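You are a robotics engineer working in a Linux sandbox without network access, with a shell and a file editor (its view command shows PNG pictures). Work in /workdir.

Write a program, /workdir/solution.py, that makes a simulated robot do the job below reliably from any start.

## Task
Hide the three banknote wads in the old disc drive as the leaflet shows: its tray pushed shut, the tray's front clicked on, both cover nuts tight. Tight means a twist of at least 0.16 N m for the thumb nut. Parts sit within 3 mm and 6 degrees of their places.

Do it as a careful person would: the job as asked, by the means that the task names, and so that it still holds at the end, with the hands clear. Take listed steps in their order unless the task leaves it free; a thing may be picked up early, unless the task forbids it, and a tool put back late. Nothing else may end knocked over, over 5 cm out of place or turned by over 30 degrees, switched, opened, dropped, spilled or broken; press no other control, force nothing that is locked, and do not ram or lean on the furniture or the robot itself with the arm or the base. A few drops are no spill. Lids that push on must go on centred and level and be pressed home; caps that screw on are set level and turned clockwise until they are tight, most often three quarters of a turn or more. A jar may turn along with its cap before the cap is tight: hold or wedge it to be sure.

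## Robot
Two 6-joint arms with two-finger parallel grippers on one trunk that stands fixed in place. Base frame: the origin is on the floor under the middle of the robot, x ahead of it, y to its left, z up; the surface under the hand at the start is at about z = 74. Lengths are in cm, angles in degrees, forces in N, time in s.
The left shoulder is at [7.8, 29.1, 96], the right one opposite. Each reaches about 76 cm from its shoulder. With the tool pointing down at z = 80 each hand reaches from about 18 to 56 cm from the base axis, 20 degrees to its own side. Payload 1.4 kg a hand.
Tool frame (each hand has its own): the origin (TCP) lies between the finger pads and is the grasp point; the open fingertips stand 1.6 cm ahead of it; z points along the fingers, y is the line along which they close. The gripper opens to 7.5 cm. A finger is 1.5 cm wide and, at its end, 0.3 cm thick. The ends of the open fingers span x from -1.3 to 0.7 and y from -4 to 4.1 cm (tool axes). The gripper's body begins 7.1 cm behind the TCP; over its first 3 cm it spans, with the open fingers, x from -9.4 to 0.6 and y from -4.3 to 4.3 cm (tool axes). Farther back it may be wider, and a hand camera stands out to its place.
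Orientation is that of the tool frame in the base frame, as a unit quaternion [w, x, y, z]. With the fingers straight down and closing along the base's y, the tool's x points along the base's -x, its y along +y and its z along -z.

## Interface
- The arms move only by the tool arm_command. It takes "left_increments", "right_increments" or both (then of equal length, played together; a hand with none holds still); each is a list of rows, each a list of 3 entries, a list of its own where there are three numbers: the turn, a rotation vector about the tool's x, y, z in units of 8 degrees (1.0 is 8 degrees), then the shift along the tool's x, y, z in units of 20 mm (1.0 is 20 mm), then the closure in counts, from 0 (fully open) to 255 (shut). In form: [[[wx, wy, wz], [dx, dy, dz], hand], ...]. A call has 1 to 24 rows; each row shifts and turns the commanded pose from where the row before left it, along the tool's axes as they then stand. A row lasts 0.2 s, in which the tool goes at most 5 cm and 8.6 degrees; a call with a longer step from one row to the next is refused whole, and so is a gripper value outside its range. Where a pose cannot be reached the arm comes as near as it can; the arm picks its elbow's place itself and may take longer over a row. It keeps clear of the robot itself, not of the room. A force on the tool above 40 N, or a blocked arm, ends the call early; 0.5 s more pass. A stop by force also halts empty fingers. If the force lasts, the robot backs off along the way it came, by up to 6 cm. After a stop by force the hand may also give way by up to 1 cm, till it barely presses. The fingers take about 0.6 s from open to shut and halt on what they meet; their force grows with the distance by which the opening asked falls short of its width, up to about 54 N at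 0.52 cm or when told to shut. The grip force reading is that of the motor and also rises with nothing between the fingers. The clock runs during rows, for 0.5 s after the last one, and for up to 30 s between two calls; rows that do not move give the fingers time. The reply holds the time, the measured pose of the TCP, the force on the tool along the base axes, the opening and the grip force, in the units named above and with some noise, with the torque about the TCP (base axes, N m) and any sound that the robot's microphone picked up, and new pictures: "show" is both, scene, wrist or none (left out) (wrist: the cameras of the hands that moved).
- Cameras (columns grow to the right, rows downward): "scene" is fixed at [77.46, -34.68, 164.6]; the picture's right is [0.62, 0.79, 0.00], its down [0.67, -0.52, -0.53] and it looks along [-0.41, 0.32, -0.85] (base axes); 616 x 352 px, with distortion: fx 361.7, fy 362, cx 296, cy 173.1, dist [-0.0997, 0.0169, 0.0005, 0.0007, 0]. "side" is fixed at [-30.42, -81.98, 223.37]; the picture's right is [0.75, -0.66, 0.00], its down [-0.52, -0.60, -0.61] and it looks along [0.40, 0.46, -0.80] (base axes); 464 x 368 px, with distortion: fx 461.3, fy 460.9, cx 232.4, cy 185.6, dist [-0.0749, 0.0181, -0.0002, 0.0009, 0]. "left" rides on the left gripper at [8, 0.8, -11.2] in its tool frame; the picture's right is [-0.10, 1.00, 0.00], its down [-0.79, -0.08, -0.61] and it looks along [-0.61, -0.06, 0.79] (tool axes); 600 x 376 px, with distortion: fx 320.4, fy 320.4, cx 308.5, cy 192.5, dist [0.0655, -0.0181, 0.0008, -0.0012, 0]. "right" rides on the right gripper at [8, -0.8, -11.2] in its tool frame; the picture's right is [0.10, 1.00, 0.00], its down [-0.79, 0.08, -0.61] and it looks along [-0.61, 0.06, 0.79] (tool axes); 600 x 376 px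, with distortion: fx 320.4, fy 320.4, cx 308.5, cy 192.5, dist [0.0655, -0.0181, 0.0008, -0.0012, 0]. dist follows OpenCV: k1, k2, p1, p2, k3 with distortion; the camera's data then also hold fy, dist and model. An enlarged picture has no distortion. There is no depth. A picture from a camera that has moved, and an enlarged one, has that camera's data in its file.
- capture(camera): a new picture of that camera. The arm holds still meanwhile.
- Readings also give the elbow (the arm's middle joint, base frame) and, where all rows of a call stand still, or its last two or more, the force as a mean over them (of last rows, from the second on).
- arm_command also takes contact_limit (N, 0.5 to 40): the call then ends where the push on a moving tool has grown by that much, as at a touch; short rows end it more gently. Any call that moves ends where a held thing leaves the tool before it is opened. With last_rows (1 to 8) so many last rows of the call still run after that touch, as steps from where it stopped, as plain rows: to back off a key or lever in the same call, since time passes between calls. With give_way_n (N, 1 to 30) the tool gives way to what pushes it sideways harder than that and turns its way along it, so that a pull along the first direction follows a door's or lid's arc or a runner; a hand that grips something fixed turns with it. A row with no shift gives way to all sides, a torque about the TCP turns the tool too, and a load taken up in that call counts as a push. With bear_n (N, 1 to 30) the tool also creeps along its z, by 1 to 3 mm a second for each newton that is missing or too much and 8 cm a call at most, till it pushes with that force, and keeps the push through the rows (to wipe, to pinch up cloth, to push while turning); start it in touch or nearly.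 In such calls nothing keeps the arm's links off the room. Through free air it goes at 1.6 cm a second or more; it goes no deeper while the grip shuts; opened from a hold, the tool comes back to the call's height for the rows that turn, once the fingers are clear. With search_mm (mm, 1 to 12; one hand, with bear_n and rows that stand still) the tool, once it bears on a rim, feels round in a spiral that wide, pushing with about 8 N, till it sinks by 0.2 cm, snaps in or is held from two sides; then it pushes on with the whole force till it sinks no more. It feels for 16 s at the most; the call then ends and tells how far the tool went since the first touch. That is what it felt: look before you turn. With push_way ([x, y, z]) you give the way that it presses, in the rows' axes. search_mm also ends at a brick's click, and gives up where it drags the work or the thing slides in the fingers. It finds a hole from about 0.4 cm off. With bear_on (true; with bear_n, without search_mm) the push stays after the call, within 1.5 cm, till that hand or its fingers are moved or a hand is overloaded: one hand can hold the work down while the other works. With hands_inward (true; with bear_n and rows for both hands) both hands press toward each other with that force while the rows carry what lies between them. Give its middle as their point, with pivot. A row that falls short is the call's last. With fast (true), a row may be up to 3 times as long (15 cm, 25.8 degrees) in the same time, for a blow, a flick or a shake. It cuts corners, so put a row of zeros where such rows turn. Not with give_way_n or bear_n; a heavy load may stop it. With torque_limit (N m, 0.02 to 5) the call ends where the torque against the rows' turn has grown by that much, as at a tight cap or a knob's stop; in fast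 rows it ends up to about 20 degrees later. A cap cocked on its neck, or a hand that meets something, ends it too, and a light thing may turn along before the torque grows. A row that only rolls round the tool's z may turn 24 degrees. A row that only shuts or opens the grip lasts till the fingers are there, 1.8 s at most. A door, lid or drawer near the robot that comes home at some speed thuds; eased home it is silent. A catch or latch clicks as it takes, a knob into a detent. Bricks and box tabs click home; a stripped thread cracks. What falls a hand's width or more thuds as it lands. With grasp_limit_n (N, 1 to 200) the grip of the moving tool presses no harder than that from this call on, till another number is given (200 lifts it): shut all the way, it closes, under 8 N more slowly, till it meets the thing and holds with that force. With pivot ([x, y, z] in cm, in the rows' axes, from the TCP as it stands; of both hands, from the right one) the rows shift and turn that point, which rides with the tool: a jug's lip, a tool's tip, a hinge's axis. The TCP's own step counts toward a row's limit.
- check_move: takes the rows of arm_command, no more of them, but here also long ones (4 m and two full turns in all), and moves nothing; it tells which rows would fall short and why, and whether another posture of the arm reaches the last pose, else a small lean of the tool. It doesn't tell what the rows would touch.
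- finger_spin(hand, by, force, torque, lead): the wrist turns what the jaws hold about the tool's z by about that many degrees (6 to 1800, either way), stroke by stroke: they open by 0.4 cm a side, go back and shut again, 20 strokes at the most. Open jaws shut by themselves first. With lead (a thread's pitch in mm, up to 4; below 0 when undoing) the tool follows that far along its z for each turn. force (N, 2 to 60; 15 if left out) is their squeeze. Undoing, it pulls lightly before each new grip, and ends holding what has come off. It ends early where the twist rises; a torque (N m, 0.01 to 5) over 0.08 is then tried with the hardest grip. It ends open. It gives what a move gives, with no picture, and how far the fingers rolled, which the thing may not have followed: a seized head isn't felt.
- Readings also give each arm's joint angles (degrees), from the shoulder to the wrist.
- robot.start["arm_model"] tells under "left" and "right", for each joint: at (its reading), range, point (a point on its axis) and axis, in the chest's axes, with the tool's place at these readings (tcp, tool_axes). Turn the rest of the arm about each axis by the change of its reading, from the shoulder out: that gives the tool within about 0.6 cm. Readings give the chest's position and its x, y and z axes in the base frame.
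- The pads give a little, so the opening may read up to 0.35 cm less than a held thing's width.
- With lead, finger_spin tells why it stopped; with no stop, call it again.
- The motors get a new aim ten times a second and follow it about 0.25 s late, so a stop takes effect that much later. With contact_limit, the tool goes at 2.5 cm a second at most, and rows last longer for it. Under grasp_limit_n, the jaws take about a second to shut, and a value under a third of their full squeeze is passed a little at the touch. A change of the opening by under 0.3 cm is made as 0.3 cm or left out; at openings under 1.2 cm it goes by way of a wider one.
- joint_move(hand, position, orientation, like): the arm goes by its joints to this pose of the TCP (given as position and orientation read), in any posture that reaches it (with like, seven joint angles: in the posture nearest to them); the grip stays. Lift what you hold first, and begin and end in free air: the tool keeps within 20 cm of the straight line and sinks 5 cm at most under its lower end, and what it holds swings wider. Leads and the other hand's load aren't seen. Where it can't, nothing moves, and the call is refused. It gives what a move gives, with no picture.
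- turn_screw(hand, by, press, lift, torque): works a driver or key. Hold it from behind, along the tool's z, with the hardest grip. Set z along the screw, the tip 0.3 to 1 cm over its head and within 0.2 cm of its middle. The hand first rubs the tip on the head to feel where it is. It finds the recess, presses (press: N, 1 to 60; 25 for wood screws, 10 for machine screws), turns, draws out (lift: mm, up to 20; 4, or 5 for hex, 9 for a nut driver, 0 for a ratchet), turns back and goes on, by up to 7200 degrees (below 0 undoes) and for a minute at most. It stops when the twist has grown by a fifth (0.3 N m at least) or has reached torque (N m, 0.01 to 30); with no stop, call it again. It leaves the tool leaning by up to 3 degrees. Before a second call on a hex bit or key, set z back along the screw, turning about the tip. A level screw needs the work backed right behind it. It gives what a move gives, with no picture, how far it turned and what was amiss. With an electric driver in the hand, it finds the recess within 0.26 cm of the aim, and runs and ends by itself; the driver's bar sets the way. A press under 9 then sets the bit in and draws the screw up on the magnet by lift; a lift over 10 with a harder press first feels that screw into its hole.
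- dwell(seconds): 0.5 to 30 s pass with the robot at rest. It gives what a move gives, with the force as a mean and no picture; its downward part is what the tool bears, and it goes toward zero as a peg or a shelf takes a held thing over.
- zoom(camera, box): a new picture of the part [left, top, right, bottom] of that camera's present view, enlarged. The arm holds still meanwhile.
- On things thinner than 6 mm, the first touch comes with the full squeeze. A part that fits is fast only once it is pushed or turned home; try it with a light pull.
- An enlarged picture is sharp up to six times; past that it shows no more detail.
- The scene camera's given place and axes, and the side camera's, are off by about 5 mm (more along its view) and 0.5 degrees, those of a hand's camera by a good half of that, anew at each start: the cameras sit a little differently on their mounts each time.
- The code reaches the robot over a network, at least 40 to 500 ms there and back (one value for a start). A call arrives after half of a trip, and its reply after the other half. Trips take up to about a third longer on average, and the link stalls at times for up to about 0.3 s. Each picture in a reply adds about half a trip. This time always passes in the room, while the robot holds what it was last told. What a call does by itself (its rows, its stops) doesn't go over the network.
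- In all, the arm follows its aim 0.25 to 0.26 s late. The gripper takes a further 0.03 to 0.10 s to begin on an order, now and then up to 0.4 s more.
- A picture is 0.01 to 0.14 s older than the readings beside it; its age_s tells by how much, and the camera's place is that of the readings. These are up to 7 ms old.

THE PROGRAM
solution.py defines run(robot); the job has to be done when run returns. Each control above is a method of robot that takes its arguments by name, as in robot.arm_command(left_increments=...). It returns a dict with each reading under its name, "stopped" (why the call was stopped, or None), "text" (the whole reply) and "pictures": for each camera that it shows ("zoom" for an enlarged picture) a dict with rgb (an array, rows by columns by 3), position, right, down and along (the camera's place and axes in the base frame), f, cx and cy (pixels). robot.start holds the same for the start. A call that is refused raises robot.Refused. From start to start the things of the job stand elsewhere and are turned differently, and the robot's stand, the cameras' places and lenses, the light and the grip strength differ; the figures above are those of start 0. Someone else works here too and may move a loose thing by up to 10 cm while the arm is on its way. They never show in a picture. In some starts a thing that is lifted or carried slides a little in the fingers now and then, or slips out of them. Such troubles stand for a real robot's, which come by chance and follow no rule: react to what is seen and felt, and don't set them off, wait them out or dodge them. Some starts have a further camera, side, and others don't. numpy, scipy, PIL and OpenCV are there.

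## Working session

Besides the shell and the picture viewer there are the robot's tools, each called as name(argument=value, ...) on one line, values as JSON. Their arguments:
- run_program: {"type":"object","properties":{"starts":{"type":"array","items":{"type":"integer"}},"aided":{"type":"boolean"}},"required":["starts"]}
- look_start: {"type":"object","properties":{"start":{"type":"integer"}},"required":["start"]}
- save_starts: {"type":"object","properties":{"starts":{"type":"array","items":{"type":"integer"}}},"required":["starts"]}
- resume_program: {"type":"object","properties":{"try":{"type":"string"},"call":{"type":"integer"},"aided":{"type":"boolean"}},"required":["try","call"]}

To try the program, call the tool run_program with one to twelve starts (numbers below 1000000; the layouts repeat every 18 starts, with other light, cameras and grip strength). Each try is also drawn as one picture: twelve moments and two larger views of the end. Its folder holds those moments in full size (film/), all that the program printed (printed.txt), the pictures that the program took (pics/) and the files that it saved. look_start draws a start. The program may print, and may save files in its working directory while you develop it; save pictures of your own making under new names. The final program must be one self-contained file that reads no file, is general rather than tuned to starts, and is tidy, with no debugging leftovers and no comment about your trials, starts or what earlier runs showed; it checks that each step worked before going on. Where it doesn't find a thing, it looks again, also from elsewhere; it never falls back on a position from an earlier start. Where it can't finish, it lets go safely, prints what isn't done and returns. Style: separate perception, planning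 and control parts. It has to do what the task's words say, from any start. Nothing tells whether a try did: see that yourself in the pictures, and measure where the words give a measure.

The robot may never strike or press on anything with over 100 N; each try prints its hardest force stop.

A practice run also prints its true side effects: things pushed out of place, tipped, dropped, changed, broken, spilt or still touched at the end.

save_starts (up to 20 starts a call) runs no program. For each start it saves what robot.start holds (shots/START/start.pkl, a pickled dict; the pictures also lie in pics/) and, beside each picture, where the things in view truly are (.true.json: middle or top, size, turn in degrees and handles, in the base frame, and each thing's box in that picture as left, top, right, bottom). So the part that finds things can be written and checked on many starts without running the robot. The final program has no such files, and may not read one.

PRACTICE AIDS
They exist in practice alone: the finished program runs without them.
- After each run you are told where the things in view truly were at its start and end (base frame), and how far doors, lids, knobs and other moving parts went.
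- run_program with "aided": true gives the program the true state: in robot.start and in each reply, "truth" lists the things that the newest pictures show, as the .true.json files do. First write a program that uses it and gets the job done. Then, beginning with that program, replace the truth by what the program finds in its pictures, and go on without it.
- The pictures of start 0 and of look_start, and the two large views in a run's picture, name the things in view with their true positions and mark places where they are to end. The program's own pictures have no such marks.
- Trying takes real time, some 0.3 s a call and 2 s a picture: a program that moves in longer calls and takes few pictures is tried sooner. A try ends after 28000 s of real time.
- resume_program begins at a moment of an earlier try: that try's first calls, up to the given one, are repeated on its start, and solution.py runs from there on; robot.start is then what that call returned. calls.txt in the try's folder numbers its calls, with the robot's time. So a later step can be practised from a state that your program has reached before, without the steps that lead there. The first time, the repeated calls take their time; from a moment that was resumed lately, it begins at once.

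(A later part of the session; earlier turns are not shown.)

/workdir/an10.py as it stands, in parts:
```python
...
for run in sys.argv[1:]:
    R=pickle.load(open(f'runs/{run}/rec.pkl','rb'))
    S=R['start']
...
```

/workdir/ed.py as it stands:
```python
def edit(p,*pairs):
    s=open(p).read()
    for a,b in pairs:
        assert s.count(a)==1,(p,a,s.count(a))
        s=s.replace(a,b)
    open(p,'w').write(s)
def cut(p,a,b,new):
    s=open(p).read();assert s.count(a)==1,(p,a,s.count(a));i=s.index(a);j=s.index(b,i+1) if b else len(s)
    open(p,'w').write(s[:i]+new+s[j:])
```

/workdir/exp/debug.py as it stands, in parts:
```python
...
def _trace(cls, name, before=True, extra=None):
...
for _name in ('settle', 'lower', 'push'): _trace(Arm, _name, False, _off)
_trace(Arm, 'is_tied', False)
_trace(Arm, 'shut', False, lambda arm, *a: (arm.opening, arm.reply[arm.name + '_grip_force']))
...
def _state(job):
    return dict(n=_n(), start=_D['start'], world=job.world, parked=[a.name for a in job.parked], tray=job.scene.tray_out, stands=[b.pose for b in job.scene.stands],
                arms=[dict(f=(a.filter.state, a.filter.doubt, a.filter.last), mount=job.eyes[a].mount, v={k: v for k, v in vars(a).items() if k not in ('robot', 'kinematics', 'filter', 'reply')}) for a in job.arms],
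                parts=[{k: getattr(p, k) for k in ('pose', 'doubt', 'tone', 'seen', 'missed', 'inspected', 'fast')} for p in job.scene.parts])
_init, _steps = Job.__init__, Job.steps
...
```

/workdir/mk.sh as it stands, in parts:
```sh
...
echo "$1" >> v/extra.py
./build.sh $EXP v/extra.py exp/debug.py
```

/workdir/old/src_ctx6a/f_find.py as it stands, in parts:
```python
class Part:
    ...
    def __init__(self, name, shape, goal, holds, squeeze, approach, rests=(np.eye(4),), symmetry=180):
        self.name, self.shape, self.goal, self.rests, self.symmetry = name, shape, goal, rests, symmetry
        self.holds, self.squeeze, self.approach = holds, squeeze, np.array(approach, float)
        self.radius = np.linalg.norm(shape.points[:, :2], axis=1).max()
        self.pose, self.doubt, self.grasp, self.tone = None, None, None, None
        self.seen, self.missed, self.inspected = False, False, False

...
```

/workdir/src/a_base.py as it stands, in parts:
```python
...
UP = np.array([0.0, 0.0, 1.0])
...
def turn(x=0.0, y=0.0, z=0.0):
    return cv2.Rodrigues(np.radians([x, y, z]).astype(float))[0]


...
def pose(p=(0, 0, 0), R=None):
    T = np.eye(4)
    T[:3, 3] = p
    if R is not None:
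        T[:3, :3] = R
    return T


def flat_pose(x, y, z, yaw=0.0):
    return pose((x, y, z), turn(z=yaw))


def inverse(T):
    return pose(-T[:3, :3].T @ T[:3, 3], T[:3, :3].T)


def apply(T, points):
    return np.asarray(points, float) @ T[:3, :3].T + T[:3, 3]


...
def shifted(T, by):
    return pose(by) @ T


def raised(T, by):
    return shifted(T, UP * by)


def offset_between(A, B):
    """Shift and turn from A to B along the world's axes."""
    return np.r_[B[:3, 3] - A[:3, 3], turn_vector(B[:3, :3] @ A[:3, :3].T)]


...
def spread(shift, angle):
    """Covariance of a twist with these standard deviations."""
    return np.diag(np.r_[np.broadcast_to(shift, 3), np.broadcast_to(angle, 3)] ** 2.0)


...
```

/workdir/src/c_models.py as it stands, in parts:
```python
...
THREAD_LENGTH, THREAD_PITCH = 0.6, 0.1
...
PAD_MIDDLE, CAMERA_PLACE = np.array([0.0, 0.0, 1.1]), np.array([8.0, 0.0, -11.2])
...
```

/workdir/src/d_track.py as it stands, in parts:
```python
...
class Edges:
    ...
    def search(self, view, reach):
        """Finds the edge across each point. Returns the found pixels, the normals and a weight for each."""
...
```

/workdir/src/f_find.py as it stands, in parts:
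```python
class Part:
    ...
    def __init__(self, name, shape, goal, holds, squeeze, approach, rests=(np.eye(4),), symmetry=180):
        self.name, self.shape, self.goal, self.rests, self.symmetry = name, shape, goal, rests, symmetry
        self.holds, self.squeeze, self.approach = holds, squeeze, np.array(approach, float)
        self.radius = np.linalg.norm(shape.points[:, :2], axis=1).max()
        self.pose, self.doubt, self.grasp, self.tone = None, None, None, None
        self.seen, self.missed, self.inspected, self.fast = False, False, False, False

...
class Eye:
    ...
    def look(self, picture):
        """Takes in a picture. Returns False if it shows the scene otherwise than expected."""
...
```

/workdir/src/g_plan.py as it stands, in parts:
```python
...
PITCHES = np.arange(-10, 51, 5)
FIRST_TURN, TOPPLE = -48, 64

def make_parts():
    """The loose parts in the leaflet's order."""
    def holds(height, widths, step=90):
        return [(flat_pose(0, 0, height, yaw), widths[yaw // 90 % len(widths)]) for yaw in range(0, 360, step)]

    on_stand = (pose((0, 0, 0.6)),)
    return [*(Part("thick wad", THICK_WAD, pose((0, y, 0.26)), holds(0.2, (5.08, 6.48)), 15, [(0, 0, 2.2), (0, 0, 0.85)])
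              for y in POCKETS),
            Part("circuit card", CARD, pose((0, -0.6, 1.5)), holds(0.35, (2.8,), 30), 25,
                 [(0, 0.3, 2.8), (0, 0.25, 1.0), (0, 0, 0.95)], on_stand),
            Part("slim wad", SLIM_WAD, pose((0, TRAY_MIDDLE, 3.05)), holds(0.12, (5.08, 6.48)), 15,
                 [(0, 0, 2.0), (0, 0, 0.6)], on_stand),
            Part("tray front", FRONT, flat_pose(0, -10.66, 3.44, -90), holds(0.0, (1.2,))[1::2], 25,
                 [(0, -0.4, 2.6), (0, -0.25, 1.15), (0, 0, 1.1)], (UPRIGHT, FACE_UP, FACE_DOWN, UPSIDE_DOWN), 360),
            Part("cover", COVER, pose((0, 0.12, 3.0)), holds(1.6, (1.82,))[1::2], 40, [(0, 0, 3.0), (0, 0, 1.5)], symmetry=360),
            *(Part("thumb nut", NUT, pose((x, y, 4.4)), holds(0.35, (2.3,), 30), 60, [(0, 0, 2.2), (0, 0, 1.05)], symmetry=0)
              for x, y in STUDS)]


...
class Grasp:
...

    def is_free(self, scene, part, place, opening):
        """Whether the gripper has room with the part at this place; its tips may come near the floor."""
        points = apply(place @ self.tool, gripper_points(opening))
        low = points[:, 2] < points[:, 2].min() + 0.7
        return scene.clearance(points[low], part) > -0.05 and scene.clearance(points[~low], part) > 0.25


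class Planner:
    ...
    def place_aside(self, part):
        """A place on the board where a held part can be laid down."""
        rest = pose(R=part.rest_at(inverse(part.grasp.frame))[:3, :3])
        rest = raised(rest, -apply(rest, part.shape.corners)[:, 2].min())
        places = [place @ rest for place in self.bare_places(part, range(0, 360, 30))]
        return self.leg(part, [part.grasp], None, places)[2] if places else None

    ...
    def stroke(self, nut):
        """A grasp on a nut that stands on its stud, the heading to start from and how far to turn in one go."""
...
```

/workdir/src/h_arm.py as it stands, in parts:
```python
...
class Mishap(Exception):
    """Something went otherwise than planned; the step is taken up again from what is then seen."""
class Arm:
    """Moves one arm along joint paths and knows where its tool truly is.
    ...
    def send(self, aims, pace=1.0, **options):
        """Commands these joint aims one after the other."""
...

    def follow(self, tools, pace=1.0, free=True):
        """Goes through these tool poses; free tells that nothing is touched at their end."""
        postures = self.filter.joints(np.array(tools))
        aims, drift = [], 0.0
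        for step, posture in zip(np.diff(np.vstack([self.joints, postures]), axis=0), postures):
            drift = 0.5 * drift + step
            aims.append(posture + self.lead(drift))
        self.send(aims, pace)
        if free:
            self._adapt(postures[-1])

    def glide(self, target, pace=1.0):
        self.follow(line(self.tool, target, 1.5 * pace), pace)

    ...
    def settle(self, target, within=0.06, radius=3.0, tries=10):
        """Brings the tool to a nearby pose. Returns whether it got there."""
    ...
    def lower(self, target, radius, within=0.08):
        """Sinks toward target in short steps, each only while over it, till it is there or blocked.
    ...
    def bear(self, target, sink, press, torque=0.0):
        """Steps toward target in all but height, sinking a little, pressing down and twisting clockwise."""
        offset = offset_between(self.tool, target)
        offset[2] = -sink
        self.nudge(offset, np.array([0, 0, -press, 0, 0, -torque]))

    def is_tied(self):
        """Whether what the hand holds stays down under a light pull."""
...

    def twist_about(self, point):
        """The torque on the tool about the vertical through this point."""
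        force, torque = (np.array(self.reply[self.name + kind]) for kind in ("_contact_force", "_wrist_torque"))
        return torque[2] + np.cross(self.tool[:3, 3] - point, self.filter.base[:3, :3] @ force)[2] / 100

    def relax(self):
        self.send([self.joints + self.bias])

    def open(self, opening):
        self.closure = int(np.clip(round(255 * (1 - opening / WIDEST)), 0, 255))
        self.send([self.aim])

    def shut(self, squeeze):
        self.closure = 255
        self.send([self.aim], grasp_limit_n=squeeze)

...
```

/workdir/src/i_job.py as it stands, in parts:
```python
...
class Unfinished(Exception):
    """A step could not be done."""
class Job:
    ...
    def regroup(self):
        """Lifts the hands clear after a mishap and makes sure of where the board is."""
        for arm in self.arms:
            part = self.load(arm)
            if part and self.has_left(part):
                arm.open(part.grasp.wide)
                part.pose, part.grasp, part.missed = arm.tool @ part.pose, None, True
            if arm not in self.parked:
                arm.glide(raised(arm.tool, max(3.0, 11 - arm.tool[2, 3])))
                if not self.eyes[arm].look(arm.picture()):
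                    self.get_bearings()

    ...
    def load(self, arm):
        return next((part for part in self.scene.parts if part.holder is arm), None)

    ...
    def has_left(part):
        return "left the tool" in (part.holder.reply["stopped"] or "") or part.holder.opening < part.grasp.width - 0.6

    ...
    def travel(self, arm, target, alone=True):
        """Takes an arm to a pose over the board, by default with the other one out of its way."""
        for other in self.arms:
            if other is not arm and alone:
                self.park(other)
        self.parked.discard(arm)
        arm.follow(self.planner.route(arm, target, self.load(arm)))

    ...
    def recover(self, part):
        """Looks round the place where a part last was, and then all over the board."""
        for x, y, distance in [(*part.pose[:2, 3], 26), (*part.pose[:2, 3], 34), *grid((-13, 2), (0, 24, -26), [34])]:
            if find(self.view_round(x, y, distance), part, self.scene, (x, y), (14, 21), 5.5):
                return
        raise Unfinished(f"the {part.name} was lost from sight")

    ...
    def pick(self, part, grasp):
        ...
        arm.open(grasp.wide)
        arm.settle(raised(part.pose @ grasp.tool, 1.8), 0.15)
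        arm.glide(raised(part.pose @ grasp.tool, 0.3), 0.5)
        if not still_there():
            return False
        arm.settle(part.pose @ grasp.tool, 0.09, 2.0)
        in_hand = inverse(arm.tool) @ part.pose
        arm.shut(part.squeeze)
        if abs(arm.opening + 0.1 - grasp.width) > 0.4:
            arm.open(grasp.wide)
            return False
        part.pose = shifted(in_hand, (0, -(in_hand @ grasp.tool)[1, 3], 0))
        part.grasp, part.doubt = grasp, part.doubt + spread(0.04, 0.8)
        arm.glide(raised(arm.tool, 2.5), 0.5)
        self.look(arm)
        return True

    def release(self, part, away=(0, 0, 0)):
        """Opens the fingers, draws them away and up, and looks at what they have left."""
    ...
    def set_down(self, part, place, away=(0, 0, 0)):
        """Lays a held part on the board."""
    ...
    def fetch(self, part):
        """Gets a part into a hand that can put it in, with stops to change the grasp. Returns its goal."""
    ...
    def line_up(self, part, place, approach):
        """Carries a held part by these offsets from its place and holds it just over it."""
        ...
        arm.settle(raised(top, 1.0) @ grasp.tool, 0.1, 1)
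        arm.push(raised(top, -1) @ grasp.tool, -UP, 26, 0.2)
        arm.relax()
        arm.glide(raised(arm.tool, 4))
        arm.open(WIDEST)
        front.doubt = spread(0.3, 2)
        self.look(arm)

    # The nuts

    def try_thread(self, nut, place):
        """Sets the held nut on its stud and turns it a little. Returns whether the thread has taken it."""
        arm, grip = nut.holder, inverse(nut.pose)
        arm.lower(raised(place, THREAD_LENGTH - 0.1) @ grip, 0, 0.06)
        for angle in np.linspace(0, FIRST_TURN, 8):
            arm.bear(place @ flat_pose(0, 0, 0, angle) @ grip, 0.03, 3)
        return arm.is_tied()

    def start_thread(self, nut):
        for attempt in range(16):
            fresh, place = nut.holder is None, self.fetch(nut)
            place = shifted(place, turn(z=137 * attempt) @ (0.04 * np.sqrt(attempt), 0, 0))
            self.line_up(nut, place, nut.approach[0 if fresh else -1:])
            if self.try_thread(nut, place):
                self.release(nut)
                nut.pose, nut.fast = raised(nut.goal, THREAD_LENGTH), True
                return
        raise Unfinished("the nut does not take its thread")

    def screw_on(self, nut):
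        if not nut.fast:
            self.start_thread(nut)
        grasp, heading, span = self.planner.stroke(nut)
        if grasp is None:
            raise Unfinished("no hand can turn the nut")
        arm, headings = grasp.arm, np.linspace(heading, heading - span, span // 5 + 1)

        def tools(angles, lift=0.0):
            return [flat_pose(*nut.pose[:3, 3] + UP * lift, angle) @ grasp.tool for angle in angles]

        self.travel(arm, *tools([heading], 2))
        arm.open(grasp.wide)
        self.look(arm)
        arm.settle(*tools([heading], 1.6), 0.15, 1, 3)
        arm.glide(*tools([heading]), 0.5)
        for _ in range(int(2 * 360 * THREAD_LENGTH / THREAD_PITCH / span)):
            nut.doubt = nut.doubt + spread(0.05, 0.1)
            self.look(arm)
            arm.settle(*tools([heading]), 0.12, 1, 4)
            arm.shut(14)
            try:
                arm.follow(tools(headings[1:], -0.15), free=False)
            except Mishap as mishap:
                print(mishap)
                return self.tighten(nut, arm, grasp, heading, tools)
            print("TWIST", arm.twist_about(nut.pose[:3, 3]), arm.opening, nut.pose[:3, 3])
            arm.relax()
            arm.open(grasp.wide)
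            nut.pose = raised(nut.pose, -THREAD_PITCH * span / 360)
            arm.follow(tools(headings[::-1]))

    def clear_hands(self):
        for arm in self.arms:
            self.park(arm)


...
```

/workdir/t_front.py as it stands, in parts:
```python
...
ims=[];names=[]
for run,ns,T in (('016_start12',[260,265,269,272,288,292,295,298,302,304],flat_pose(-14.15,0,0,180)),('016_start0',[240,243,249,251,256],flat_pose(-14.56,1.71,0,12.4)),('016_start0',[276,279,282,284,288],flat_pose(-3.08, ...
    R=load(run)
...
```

```bash
cd /workdir; cp -r src old/src_ctx7a; python3 - <<'EOF'
from ed import *
cut('src/i_job.py','    # The nuts\n','    def clear_hands','''    # The nuts

    def try_thread(self, nut, place):
        """Sets the held nut on its stud and turns it a little. Returns whether the thread has taken it."""
        arm, grip = nut.holder, inverse(nut.pose)
        try:
            arm.lower(raised(place, THREAD_LENGTH - 0.1) @ grip, 0, 0.06)
            for angle in np.linspace(0, FIRST_TURN, 8):
                arm.bear(place @ flat_pose(0, 0, 0, angle) @ grip, 0.03, 3)
        except Mishap:
            if self.has_left(nut):
                raise
        return arm.is_tied()

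    def start_thread(self, nut):
        for attempt in range(16):
            fresh, place = nut.holder is None, self.fetch(nut)
            place = shifted(place, turn(z=137 * attempt) @ (0.04 * np.sqrt(attempt), 0, 0))
            self.line_up(nut, place, nut.approach[0 if fresh else -1:])
            if self.try_thread(nut, place):
                self.release(nut)
                nut.pose = raised(nut.goal, THREAD_LENGTH)
                return
            if attempt % 4 == 3 or not nut.seen:
                self.set_down(nut, self.planner.place_aside(nut))
        raise Unfinished("the nut does not take its thread")

    def run_down(self, nut):
        """Turns a nut down its stud, stroke by stroke, and tightens it with the hardest grip."""
        grasp, heading, span = self.planner.stroke(nut)
        if grasp is None:
            raise Unfinished("no hand can turn the nut")
        arm, snug = grasp.arm, False

        def tool(angle, lift=0.0):
            return flat_pose(*nut.pose[:3, 3] + UP * lift, heading - angle) @ grasp.tool

        self.travel(arm, tool(0, 2))
        arm.open(grasp.wide)
        self.look(arm)
        arm.settle(tool(0, 1.6), 0.15, 1, 3)
        arm.glide(tool(0), 0.5)
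        for _ in range(int(2 * 360 * THREAD_LENGTH / THREAD_PITCH / span)):
            nut.doubt = nut.doubt + spread(0.05, 0.1)
            self.look(arm)
            arm.settle(tool(0), 0.12, 1, 4)
            arm.shut(60 if snug else 30)
            if not grasp.fits(arm.opening):
                nut.missed = True
                raise Mishap("the nut is not between the fingers")
            tight = snug and arm.wring(nut.pose[:3, 3], LAST_TWIST)
            snug = not snug and arm.turn_against([tool(angle, -0.15) for angle in np.linspace(0, span, 24)[1:]], 0.15)
            turned = offset_between(arm.tool, tool(0))[5]
            arm.relax()
            arm.open(grasp.wide)
            if tight:
                return arm.glide(raised(arm.tool, 3), 0.5)
            nut.pose = raised(nut.pose, -THREAD_PITCH * turned / 360)
            arm.follow([tool(angle) for angle in np.linspace(turned, 0, int(abs(turned) / 6.5) + 2)[1:]])
        raise Unfinished("the nut does not come tight")

    def screw_on(self, nut):
        if nut.missed:
            self.recover(nut)
        if nut.holder or np.hypot(*(nut.pose - nut.goal)[:2, 3]) > 0.6:
            self.start_thread(nut)
        self.run_down(nut)

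''')
edit('src/i_job.py',("        if abs(arm.opening + 0.1 - grasp.width) > 0.4:\n","        if not grasp.fits(arm.opening):\n"),
("""                part.pose, part.grasp, part.missed = arm.tool @ part.pose, None, True
""","""                part.pose, part.grasp, part.missed = arm.tool @ part.pose, None, True
            elif part is None and arm.closure == 255 and arm.opening > 0.5:
                arm.open(arm.opening + 1)
"""))
edit('src/g_plan.py',("FIRST_TURN, TOPPLE = -48, 64","FIRST_TURN, LAST_TWIST, TOPPLE = -48, 0.25, 64"),("[(0, 0, 2.2), (0, 0, 1.05)], symmetry=0","[(0, 0, 2.2), (0, 0, 1.25)], symmetry=0"),
("""    def is_free(self, scene""","""    def fits(self, opening):
        return abs(opening + 0.1 - self.width) < 0.4

    def is_free(self, scene"""))
edit('src/f_find.py',("self.seen, self.missed, self.inspected, self.fast = False, False, False, False","self.seen, self.missed, self.inspected = False, False, False"))
edit('exp/debug.py',(", 'inspected', 'fast')",", 'inspected')"),("_trace(Arm, 'is_tied', False)","_trace(Arm, 'is_tied', False); _trace(Arm, 'wring', False, lambda arm, p, *a: 'twist %.2f' % arm.twist_about(p)); _trace(Arm, 'turn_against', False, lambda arm, *a: 'twist %.2f' % arm.twist_about(apply(arm.tool, PAD_MIDDLE)))"))
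edit('src/h_arm.py',("def follow(self, tools, pace=1.0, free=True):","def follow(self, tools, pace=1.0, free=True, **options):"),("        self.send(aims, pace)\n","        self.send(aims, pace, **options)\n"),
("""    def twist_about(self, point):""","""    def turn_against(self, tools, torque):
        \"\"\"Goes through these tool poses till the twist against them has grown by torque. Returns whether it did.\"\"\"
        try:
            self.follow(tools, free=False, torque_limit=torque)
        except Mishap:
            return True
        return self.twist_about(apply(self.tool, PAD_MIDDLE)) > torque + 0.1

    def wring(self, point, torque):
        \"\"\"Twists clockwise about the vertical through point. Returns whether what is held came to withstand that.\"\"\"
        start, angles, twists = self.tool, [0.0], []
        while angles[-1] > -45 and len(angles) < 40:
            self.bear(flat_pose(*point, angles[-1] - 1) @ pose(-point) @ start, 0.02, 2, torque)
            angles.append(offset_between(start, self.tool)[5])
            twists.append(self.twist_about(point))
            print("WRING", round(angles[-1], 1), round(twists[-1], 2))
            if len(twists) > 3 and angles[-4] - angles[-1] < 1.5 and np.mean(twists[-3:]) > torque:
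                return True
        return False

    def twist_about(self, point):"""))
EOF
cat > exp/nut6.py <<'EOF'

def _truth(job, arm, tag=''):
    r = job.robot.capture(camera=arm.name)
    D = [x for x in r['truth'] if x['name'] == 'old disc drive'][0]
    for t in r.get('truth', []):
        if 'nut' in t['name'] and t['centre'][2] > 77: print('   TRUTH', tag, np.round(np.array(t['centre']) - (*D['centre'][:2], 74.8), 2), t['yaw'], t['tilt'], np.round(np.array(t['foot_top_z']) - 74.8, 2), D['centre'], D['yaw'])
_wr = Arm.wring
def _wring(self, *a):
    _truth(self, self, 'before'); r = _wr(self, *a); _truth(self, self, 'after'); return r
Arm.wring = _wring
EOF
EXP=exp/nut6.py ./mk.sh -r 017_start12 8
```

```text
resume at call 221
2050 solution.py
```

resume_program(try="017_start12", call=221, aided=true)

```text
start 12: the program ran to its end; ended at 1094 s after 475 calls; force stops 0; side effects: none; picture: runs/025_start12/film.png
truly, at the start (base frame, cm): green banknote wad middle [28.7, 23.5, 75.3], turned 134.0 degrees; green banknote wad middle [30.6, 14.5, 75.3], turned -90.0 degrees; dummy circuit card middle [47.3, -40.5, 76.1], turned -90.0 degrees; slim banknote wad middle [32.3, -40.0, 75.8], turned -90.0 degrees; drive cover middle [45.3, 18.1, 76.1], turned -90.0 degrees; tray front middle [29.2, -7.0, 75.6], turned 180.0 degrees; thumb nut middle [29.3, -20.5, 75.5], turned -90.0 degrees; thumb nut middle [29.3, -26.5, 75.5], turned -90.0 degrees; old drive tray middle [43.3, -22.8, 78.0], slid to 12.5 (shut 0.0, open 12.5); blue parts board middle [39.8, -10.0, 74.8], turned -90.0 degrees; old disc drive middle [43.3, -7.0, 77.3], turned -90.0 degrees; disc drive leaflet middle [70.6, -10.9, 87.3], turned -86.0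 degrees
truly, at the end (base frame, cm): green banknote wad middle [28.7, 23.5, 75.3], turned 134.0 degrees; green banknote wad middle [30.6, 14.5, 75.3], turned -90.0 degrees; dummy circuit card middle [47.3, -40.5, 76.1], turned -90.0 degrees; slim banknote wad middle [32.3, -40.0, 75.8], turned -90.0 degrees; drive cover middle [43.3, -6.7, 79.1], turned -90.0 degrees; tray front middle [43.3, -17.6, 78.3], turned -90.0 degrees; thumb nut middle [48.5, 1.8, 79.9], turned 16.0 degrees; thumb nut middle [38.1, 1.8, 79.9], turned 79.0 degrees; old drive tray middle [43.3, -10.2, 78.0], slid to 0.0 (shut 0.0, open 12.5); blue parts board middle [39.8, -9.9, 74.8], turned -90.0 degrees; old disc drive middle [43.3, -6.9, 77.3], turned -90.0 degrees
truly, parts that move: old drive tray slides from 0 (shut) to 125 (open) mm: 125 at the start, 0 to 125 on the way, 0 at the end
.0]) 0.15 -> False (1) twist 0.02
 657      look left 0.78 [ 0.01  0.    0.02 -0.03 -0.01 -0.  ] cover:0.78/18 nut:0.90/36[5.20 8.65 4.47 y-0.0 t0.6]
 657      settle [4.98 8.47 6.46 y40.0 t165.0] 0.12 1 4 -> True (0) [-0.05 -0.   -0.25 -0.03  0.03 -0.1 ]
 658      shut 30 -> None (1) (2.24, 31.6)
 659      turn_against ([4.96 8.49 6.31 y33.5 t165.0] [4.95 8.52 6.31 y27.0 t165.0] [4.93 8.55 6.31 y20.4 t165.0] [4.92 8.58 6.31 y13.9 t165.0] [4.92 8.61 6.31 y7.4 t165.0] [4.91 8.65 6.31 y0.9 t165.0]) 0.15 -> False (1) twist 0.05
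 663      look left 0.79 [-0.01  0.    0.    0.    0.01  0.01] cover:0.72/18 nut:0.92/36[5.23 8.65 4.45 y-0.0 t0.6]
 663      settle [5.01 8.46 6.44 y40.0 t165.0] 0.12 1 4 -> True (0) [-0.05  0.03 -0.19 -0.05  0.01 -0.22]
 664      shut 30 -> None (1) (2.28, 26.1)
 665      turn_against ([4.99 8.49 6.29 y33.5 t165.0] [4.98 8.52 6.29 y27.0 t165.0] [4.96 8.55 6.29 y20.4 t165.0] [4.95 8.58 6.29 y13.9 t165.0] [4.95 8.61 6.29 y7.4 t165.0] [4.95 8.64 6.29 y0.9 t165.0]) 0.15 -> False (1) twist 0.03
 669      look left 0.81 [0.   0.04 0.02 0.03 0.01 0.01] cover:0.88/19 nut:0.90/36[5.20 8.60 4.40 y-0.0 t0.6]
 669      settle [4.99 8.41 6.39 y40.0 t165.0] 0.12 1 4 -> True (0) [-0.07  0.09 -0.22  0.02  0.43  0.06]
 670      shut 30 -> None (1) (2.28, 31.4)
 671        STOPPED stopped in row 11 (left hand): the torque grew by the amount asked; the commanded pose is now the measured one
 671      turn_against ([4.97 8.44 6.24 y33.5 t165.0] [4.95 8.47 6.24 y27.0 t165.0] [4.94 8.50 6.24 y20.4 t165.0] [4.93 8.53 6.24 y13.9 t165.0] [4.92 8.56 6.24 y7.4 t165.0] [4.92 8.59 6.24 y0.9 t165.0]) 0.15 -> True (1) twist -0.02
 675      look left 0.78 [-0.01 -0.05 -0.01 -0.06 -0.   -0.01] cover:0.69/17 nut:0.91/37[5.22 8.66 4.40 y-0.0 t0.6]
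 677      settle [5.01 8.47 6.39 y40.0 t165.0] 0.12 1 4 -> True (2) [-0.11  0.04 -0.13 -0.03 -0.48 -0.24]
 678      shut 60 -> None (1) (2.28, 53.3)
   TRUTH before [5.1 8.7 5.1] 20.0 0 [4.4 5.9] [43.3, -6.9, 77.3] -90.0
   TRUTH before [-5.3  8.6  5.1] 79.0 0 [4.4 5.9] [43.3, -6.9, 77.3] -90.0
WRING -0.9 0.15
WRING -1.3 0.17
WRING -1.7 0.17
WRING -2.2 0.11
WRING -2.4 0.18
WRING -2.9 0.22
WRING -3.1 0.15
WRING -3.4 0.19
WRING -3.5 0.2
WRING -3.9 0.28
WRING -4.4 0.24
WRING -4.5 0.27
   TRUTH after [5.2 8.7 5.1] 16.0 0 [4.4 5.9] [43.3, -6.9, 77.3] -90.0
   TRUTH after [-5.2  8.7  5.1] 79.0 0 [4.4 5.9] [43.3, -6.9, 77.3] -90.0
 692      wring [5.22 8.66 4.4 ] 0.25 -> True (14) twist 0.27
 695  clear_hands 
===== end 696 cpu 12
```

```bash
cd /workdir; grep -v -E "look|settle|shut " runs/025_start12/printed.txt | cut -c1-170 | sed -e 's/turn_against (.*) 0.15/turn_against/' | head -90
```

```text
===== 8 first nut tight call 221 cpu 0
 221  screw_on thumb nut
 221    start_thread thumb nut
 221      fetch thumb nut
 221        transfer thumb nut -> (<right p0 h-60 w2.3> [-5.20 8.70 4.40 y-150.0 t0.0] True) (0) 
 221        pick thumb nut <right p0 h-60 w2.3>
 235        pick  -> True (14) 
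 235      fetch  -> [-5.20 8.70 4.40 y-150.0 t0.0] (14) 
 235      line_up thumb nut [-5.20 8.70 4.40 y-150.0 t0.0] [[0.   0.   2.2 ] [0.   0.   1.25]]
 253      try_thread thumb nut [-5.20 8.70 4.40 y-150.0 t0.0]
 263        lower [-5.22 8.72 6.76 y150.0 t179.7] 0 0.06 -> 0.21 (10) [ 0.02  0.02 -0.21  0.33 -0.51  0.21]
 273        is_tied  -> False (2) 
 273      try_thread  -> False (20) 
 273      fetch thumb nut
 273      fetch  -> [-5.20 8.70 4.40 y-150.0 t0.0] (0) 
 273      line_up thumb nut [-5.23 8.73 4.40 y-150.0 t0.0] [[0.   0.   1.25]]
 280      try_thread thumb nut [-5.23 8.73 4.40 y-150.0 t0.0]
 304        lower [-5.38 8.83 6.81 y150.0 t178.1] 0 0.06 -> 0.19 (24) [-0.01  0.12 -0.19  0.34  0.26  0.09]
 316        is_tied  -> True (4) 
 316      try_thread  -> True (36) 
 316      release thumb nut
 319    run_down thumb nut
 319      stroke thumb nut -> (<left p0 h-0 w2.3> 60 150) (0) 
 329      turn_against ([-5.24 8.61 6.73 y53.5 t180.0] [-5.24 8.61 6.73 y47.0 t180.0] [-5.24 8.61 6.73 y40.4 t180.0] [-5.24 8.61 6.73 y33.9 t180.0] [-5.24 8.61 6.73 y27.4
 335      turn_against ([-5.19 8.62 6.71 y53.5 t180.0] [-5.19 8.62 6.71 y47.0 t180.0] [-5.19 8.62 6.71 y40.4 t180.0] [-5.19 8.62 6.71 y33.9 t180.0] [-5.19 8.62 6.71 y27.4
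 341      turn_against ([-5.19 8.62 6.68 y53.5 t180.0] [-5.19 8.62 6.68 y47.0 t180.0] [-5.19 8.62 6.68 y40.4 t180.0] [-5.19 8.62 6.68 y33.9 t180.0] [-5.19 8.62 6.68 y27.4
 348      turn_against ([-5.22 8.59 6.64 y53.5 t180.0] [-5.22 8.59 6.64 y47.0 t180.0] [-5.22 8.59 6.64 y40.4 t180.0] [-5.22 8.59 6.64 y33.9 t180.0] [-5.22 8.59 6.64 y27.4
 354      turn_against ([-5.20 8.62 6.61 y53.5 t180.0] [-5.20 8.62 6.61 y47.0 t180.0] [-5.20 8.62 6.61 y40.4 t180.0] [-5.20 8.62 6.61 y33.9 t180.0] [-5.20 8.62 6.61 y27.4
 361      turn_against ([-5.21 8.61 6.57 y53.5 t180.0] [-5.21 8.61 6.57 y47.0 t180.0] [-5.21 8.61 6.57 y40.4 t180.0] [-5.21 8.61 6.57 y33.9 t180.0] [-5.21 8.61 6.57 y27.4
 369      turn_against ([-5.19 8.61 6.54 y53.5 t180.0] [-5.19 8.61 6.54 y47.0 t180.0] [-5.19 8.61 6.54 y40.4 t180.0] [-5.19 8.61 6.54 y33.9 t180.0] [-5.19 8.61 6.54 y27.4
 375      turn_against ([-5.22 8.59 6.49 y53.5 t180.0] [-5.22 8.59 6.49 y47.0 t180.0] [-5.22 8.59 6.49 y40.4 t180.0] [-5.22 8.59 6.49 y33.9 t180.0] [-5.22 8.59 6.49 y27.4
 381      turn_against ([-5.23 8.60 6.45 y53.5 t180.0] [-5.23 8.60 6.45 y47.0 t180.0] [-5.23 8.60 6.45 y40.4 t180.0] [-5.23 8.60 6.45 y33.9 t180.0] [-5.23 8.60 6.45 y27.4
 387      turn_against ([-5.22 8.60 6.42 y53.5 t180.0] [-5.22 8.60 6.42 y47.0 t180.0] [-5.22 8.60 6.42 y40.4 t180.0] [-5.22 8.60 6.42 y33.9 t180.0] [-5.22 8.60 6.42 y27.4
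 394      turn_against ([-5.22 8.61 6.39 y53.5 t180.0] [-5.22 8.61 6.39 y47.0 t180.0] [-5.22 8.61 6.39 y40.4 t180.0] [-5.22 8.61 6.39 y33.9 t180.0] [-5.22 8.61 6.39 y27.4
 400      turn_against ([-5.23 8.59 6.35 y53.5 t180.0] [-5.23 8.59 6.35 y47.0 t180.0] [-5.23 8.59 6.35 y40.4 t180.0] [-5.23 8.59 6.35 y33.9 t180.0] [-5.23 8.59 6.35 y27.4
 406      turn_against ([-5.22 8.61 6.31 y53.5 t180.0] [-5.22 8.61 6.31 y47.0 t180.0] [-5.22 8.61 6.31 y40.4 t180.0] [-5.22 8.61 6.31 y33.9 t180.0] [-5.22 8.61 6.31 y27.4
 413      turn_against ([-5.25 8.58 6.25 y53.5 t180.0] [-5.25 8.58 6.25 y47.0 t180.0] [-5.25 8.58 6.25 y40.4 t180.0] [-5.25 8.58 6.25 y33.9 t180.0] [-5.25 8.58 6.25 y27.4
 419        STOPPED stopped in row 13 (left hand): the torque grew by the amount asked; the commanded pose is now the measured one
 419      turn_against ([-5.24 8.61 6.21 y53.5 t180.0] [-5.24 8.61 6.21 y47.0 t180.0] [-5.24 8.61 6.21 y40.4 t180.0] [-5.24 8.61 6.21 y33.9 t180.0] [-5.24 8.61 6.21 y27.4
   TRUTH before [-5.2  8.7  5.1] 89.0 0 [4.4 5.9] [43.3, -7.0, 77.3] -90.0
WRING -1.1 0.13
WRING -2.3 0.13
WRING -3.7 0.07
WRING -4.7 0.06
WRING -5.4 0.2
WRING -6.4 0.14
WRING -7.1 0.25
WRING -7.8 0.15
WRING -8.0 0.17
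WRING -8.5 0.18
WRING -8.6 0.17
WRING -8.9 0.13
WRING -9.6 0.16
WRING -10.3 0.19
WRING -10.9 0.19
WRING -11.6 0.21
WRING -12.2 0.22
WRING -12.7 0.2
WRING -13.3 0.21
WRING -13.7 0.23
WRING -14.0 0.21
WRING -14.3 0.24
WRING -14.7 0.22
WRING -15.1 0.25
WRING -15.3 0.25
WRING -15.8 0.2
WRING -15.9 0.26
WRING -16.3 0.25
WRING -16.6 0.17
WRING -17.0 0.21
WRING -17.3 0.22
WRING -17.6 0.26
WRING -18.0 0.21
WRING -18.4 0.21
WRING -18.5 0.32
WRING -18.7 0.23
   TRUTH after [-5.2  8.7  5.1] 78.0 0 [4.4 5.9] [43.3, -7.0, 77.3] -90.0
 462      wring [-5.25  8.6   4.46] 0.25 -> True (38) twist 0.23
===== 9 second nut tight call 465 cpu 6
 465  screw_on thumb nut
 465    start_thread thumb nut
 465      fetch thumb nut
 465        transfer thumb nut -> (<right p20 h120 w2.3> [5.20 8.70 4.40 y-60.0 t0.0] True) (0) 
 465        pick thumb nut <right p20 h120 w2.3>
 479          STOPPED stopped in row 4 (right hand): the held thing left the tool; the commanded pose is now the measured one
Starting over: stopped in row 4 (right hand): the held thing left the tool; the commanded pose is now the measured one
 479  regroup 
===== 9 second nut tight call 482 cpu 7
 482  screw_on thumb nut
 482    recover thumb nut
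```

View /workdir/runs/025_start12/film.png

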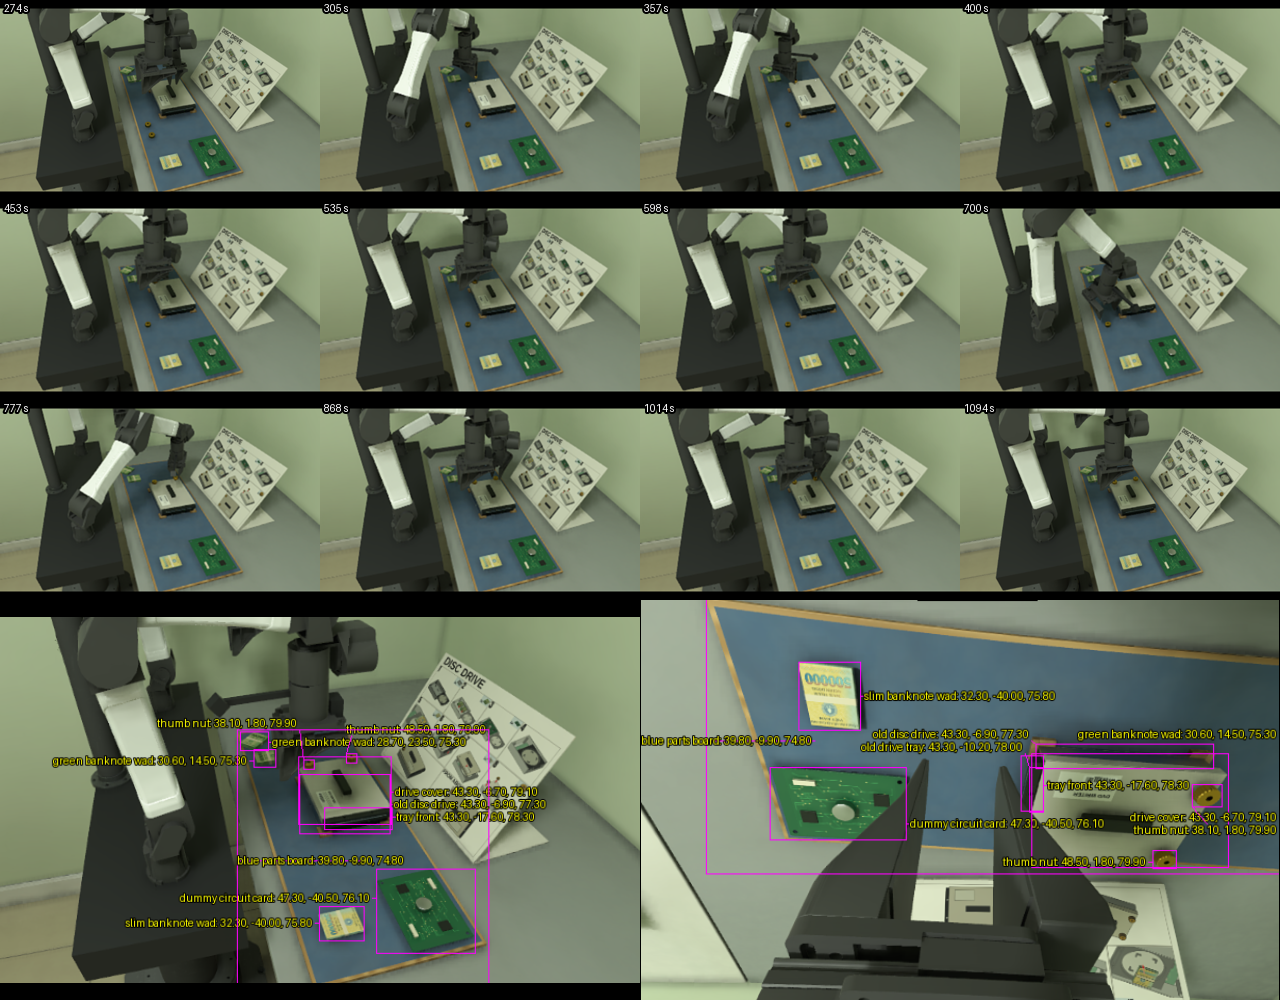

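```bash
cd /workdir; python3 - <<'EOF'
from ed import *
cut('src/h_arm.py','    def wring(self','    def twist_about','''    def wring(self, point, enough):
        """Twists clockwise about the vertical through point, harder and harder. Returns the twist that is withstood."""
        start, angle, twists = self.tool, 0.0, [0.0, 0.0]
        for torque in np.minimum(np.arange(0.25, 0.8, 0.03), 0.55):
            self.bear(flat_pose(*point, angle - 1) @ pose(-point) @ start, 0.02, 2, torque)
            angle = offset_between(start, self.tool)[5]
            twists.append(self.twist_about(point))
            if np.mean(twists[-3:]) > enough or angle < -45:
                break
        return np.mean(twists[-3:])

''')
edit('src/i_job.py',("arm.wring(nut.pose[:3, 3], LAST_TWIST)","arm.wring(nut.pose[:3, 3], TIGHT + 0.2) > TIGHT + 0.11"))
edit('src/g_plan.py',("FIRST_TURN, LAST_TWIST, TOPPLE = -48, 0.25, 64","FIRST_TURN, TIGHT, TOPPLE = -48, 0.16, 64"))
import pickle,collections,re
for run in ('017_start12','025_start12','016_start0'):
    R=pickle.load(open(f'runs/{run}/rec.pkl','rb'))
    keys=collections.Counter(); lines=collections.Counter()
    for k,(n,kw,r) in enumerate(R['calls']):
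        keys.update(r.keys())
        for l in r['text'].split('\n'):
            h=re.sub(r'[-\d.,\[\] ]+',' ',l)[:90]
            lines[h]+=1
            if re.search('click|heard|thud|sound|micro',l): print(run,k+1+R['base'],l)
    if run=='017_start12': print(keys);print(lines)
EOF
grep -n -A60 "===== 6" runs/017_start12/printed.txt | grep -v " look " | cut -c1-200 | head -60
```

```text
017_start12 156 heard: snap
Counter({'stopped': 658, 'text': 658, 'pictures': 658, 'time_s': 567, 'left_position': 567, 'left_orientation': 567, 'left_contact_force': 567, 'left_wrist_torque': 567, 'left_opening': 567, 'left_grip_force': 567, 'left_joint angles': 567, 'left_elbow': 567, 'right_position': 567, 'right_orientation': 567, 'right_contact_force': 567, 'right_wrist_torque': 567, 'right_opening': 567, 'right_grip_force': 567, 'right_joint angles': 567, 'right_elbow': 567, 'chest position': 567, 'chest axes': 567, "left joints allow a turn about the tool's z of": 327, "right joints allow a turn about the tool's z of": 240, 'taken': 91, 'left_mean force': 79, 'right_mean force': 79, 'heard': 1})
Counter({'time_s: ': 567, 'left_position: ': 567, 'left_orientation: ': 567, 'left_contact_force: ': 567, 'left_wrist_torque: ': 567, 'left_opening: ': 567, 'left_grip_force: ': 567, 'left_joint angles: ': 567, 'left_elbow: ': 567, 'right_position: ': 567, 'right_orientation: ': 567, 'right_contact_force: ': 567, 'right_wrist_torque: ': 567, 'right_opening: ': 567, 'right_grip_force: ': 567, 'right_joint angles: ': 567, 'right_elbow: ': 567, 'chest position: ': 567, 'chest axes: ': 567, "left joints allow a turn about the tool's z of: ": 327, "right joints allow a turn about the tool's z of: ": 240, 'taken': 91, 'left_mean force: ': 79, 'right_mean force: ': 79, 'heard: snap': 1})
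26:===== 6 tray front clicked on call 44 cpu 49
27-  44  click_on tray front
28-  44    fetch tray front
29-  44      stand_up tray front
30-  44        inspect tray front
31-  44          view_from .. [-27.94  -0.01  17.94]
33-  47          view_from  -> View (3) 
34-[58.12 13.95  3.84 16.49  6.26 28.68 26.31 35.45] [0.92 0.62 0.48 0.58 0.51 0.76 0.77 0.74]
35-  47          view_from .. [-0.46  0.02 17.94]
37-  51          view_from  -> View (4) 
38-[82.19 20.5  -6.24  3.21 24.98 27.73 21.09 50.08] [0.74 0.5  0.37 0.34 0.65 0.44 0.41 0.63]
39-  51      transfer tray front -> (<right p0 h-90 w1.2> [-9.00 -21.00 0.76 y-0.0 t0.0] False) (0) 
40-  51      pick tray front <right p0 h-90 w1.2>
43-  59        settle [-14.19 -0.09 4.11 y90.0 t180.0] 0.15 -> True (1) [ 0.02  0.1   0.03  0.18 -0.04 -0.05]
45-  62        settle [-14.19 -0.10 2.32 y90.0 t179.9] 0.09 2.00 -> True (1) [-0.05  0.04 -0.04  0.3   0.04  0.17]
46-  63        shut 25 -> None (1) (1.12, 22.0)
48-  65      pick  -> True (14) 
49-  65      set_down tray front [-9.00 -21.00 0.76 y-0.0 t0.0]
51-  76        lower [-8.99 -20.99 2.17 y-89.8 t179.5] 0 0.50 -> 0.07 (7) [-0.02  0.04 -0.07  0.1  -0.11 -0.13]
52-  76        release tray front (0 0 0)
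54-  80      stand_up tray front
55-  80      transfer tray front -> (<right p0 h90 w1.2> [0.00 -10.66 3.44 y-90.0 t0.0] True) (0) 
56-  80      pick tray front <right p0 h90 w1.2>
59-  88        settle [-8.89 -20.96 4.09 y90.3 t179.8] 0.15 -> True (1) [-0.1   0.05 -0.19  0.23  0.43 -0.28]
61-  93        settle [-8.88 -20.95 2.30 y90.3 t179.9] 0.09 2.00 -> True (3) [-0.04 -0.01 -0.03 -0.17 -0.08 -0.09]
62-  94        shut 25 -> None (1) (1.12, 22.5)
64-  96      pick  -> True (16) 
65-  96    fetch  -> [0.00 -10.66 3.44 y-90.0 t0.0] (52) 
66-  96    line_up tray front [0.00 -10.66 3.44 y-90.0 t0.0] [[ 0.   -0.4   2.6 ] [ 0.   -0.25  1.15] [ 0.    0.    1.1 ]]
68- 100      settle [-0.04 -11.12 7.65 y0.5 t177.6] 0.15 7.18 3 -> True (1) [ 0.01  0.05  0.07  0.19  0.24 -0.32]
70- 102      settle [-0.07 -10.97 6.26 y0.4 t177.3] 0.15 7.18 3 -> True (1) [ 0.09  0.08  0.08 -0.14 -0.14  0.19]
72- 104      settle [-0.07 -10.72 6.23 y0.4 t177.2] 0.15 7.18 3 -> True (1) [ 0.08  0.03  0.05  0.01 -0.03  0.21]
74- 106      settle [-0.07 -10.73 6.23 y0.4 t177.2] 0.06 7.18 -> True (1) [-0.   -0.02 -0.    0.09  0.19  0.1 ]
76- 131    lower [-0.07 -10.73 5.37 y0.4 t177.2] 3 -> 0.24 (24) [-0.12  0.   -0.24  0.    0.28  0.15]
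78- 133    push [-0.06 -10.73 5.37 y0.4 t177.3] [-0. -0. -1.] 10 0.15 -> 0.03 (1) [-0.16 -0.   -0.03  0.05  0.52  0.08]
79- 133    release tray front
82- 142    settle [0.00 -10.66 6.73 y-0.0 t180.0] 0.10 1 -> True (2) [-0.09 -0.02  0.13 -0.08  0.24  0.14]
83- 160    push [0.00 -10.66 4.73 y-0.0 t180.0] [-0. -0. -1.] 26 0.20 -> 0.75 (18) [ 0.45  0.12 -0.75  0.59 -1.16 -0.11]
85-===== 7 cover on call 164 cpu 54
86- 164  seat cover
```

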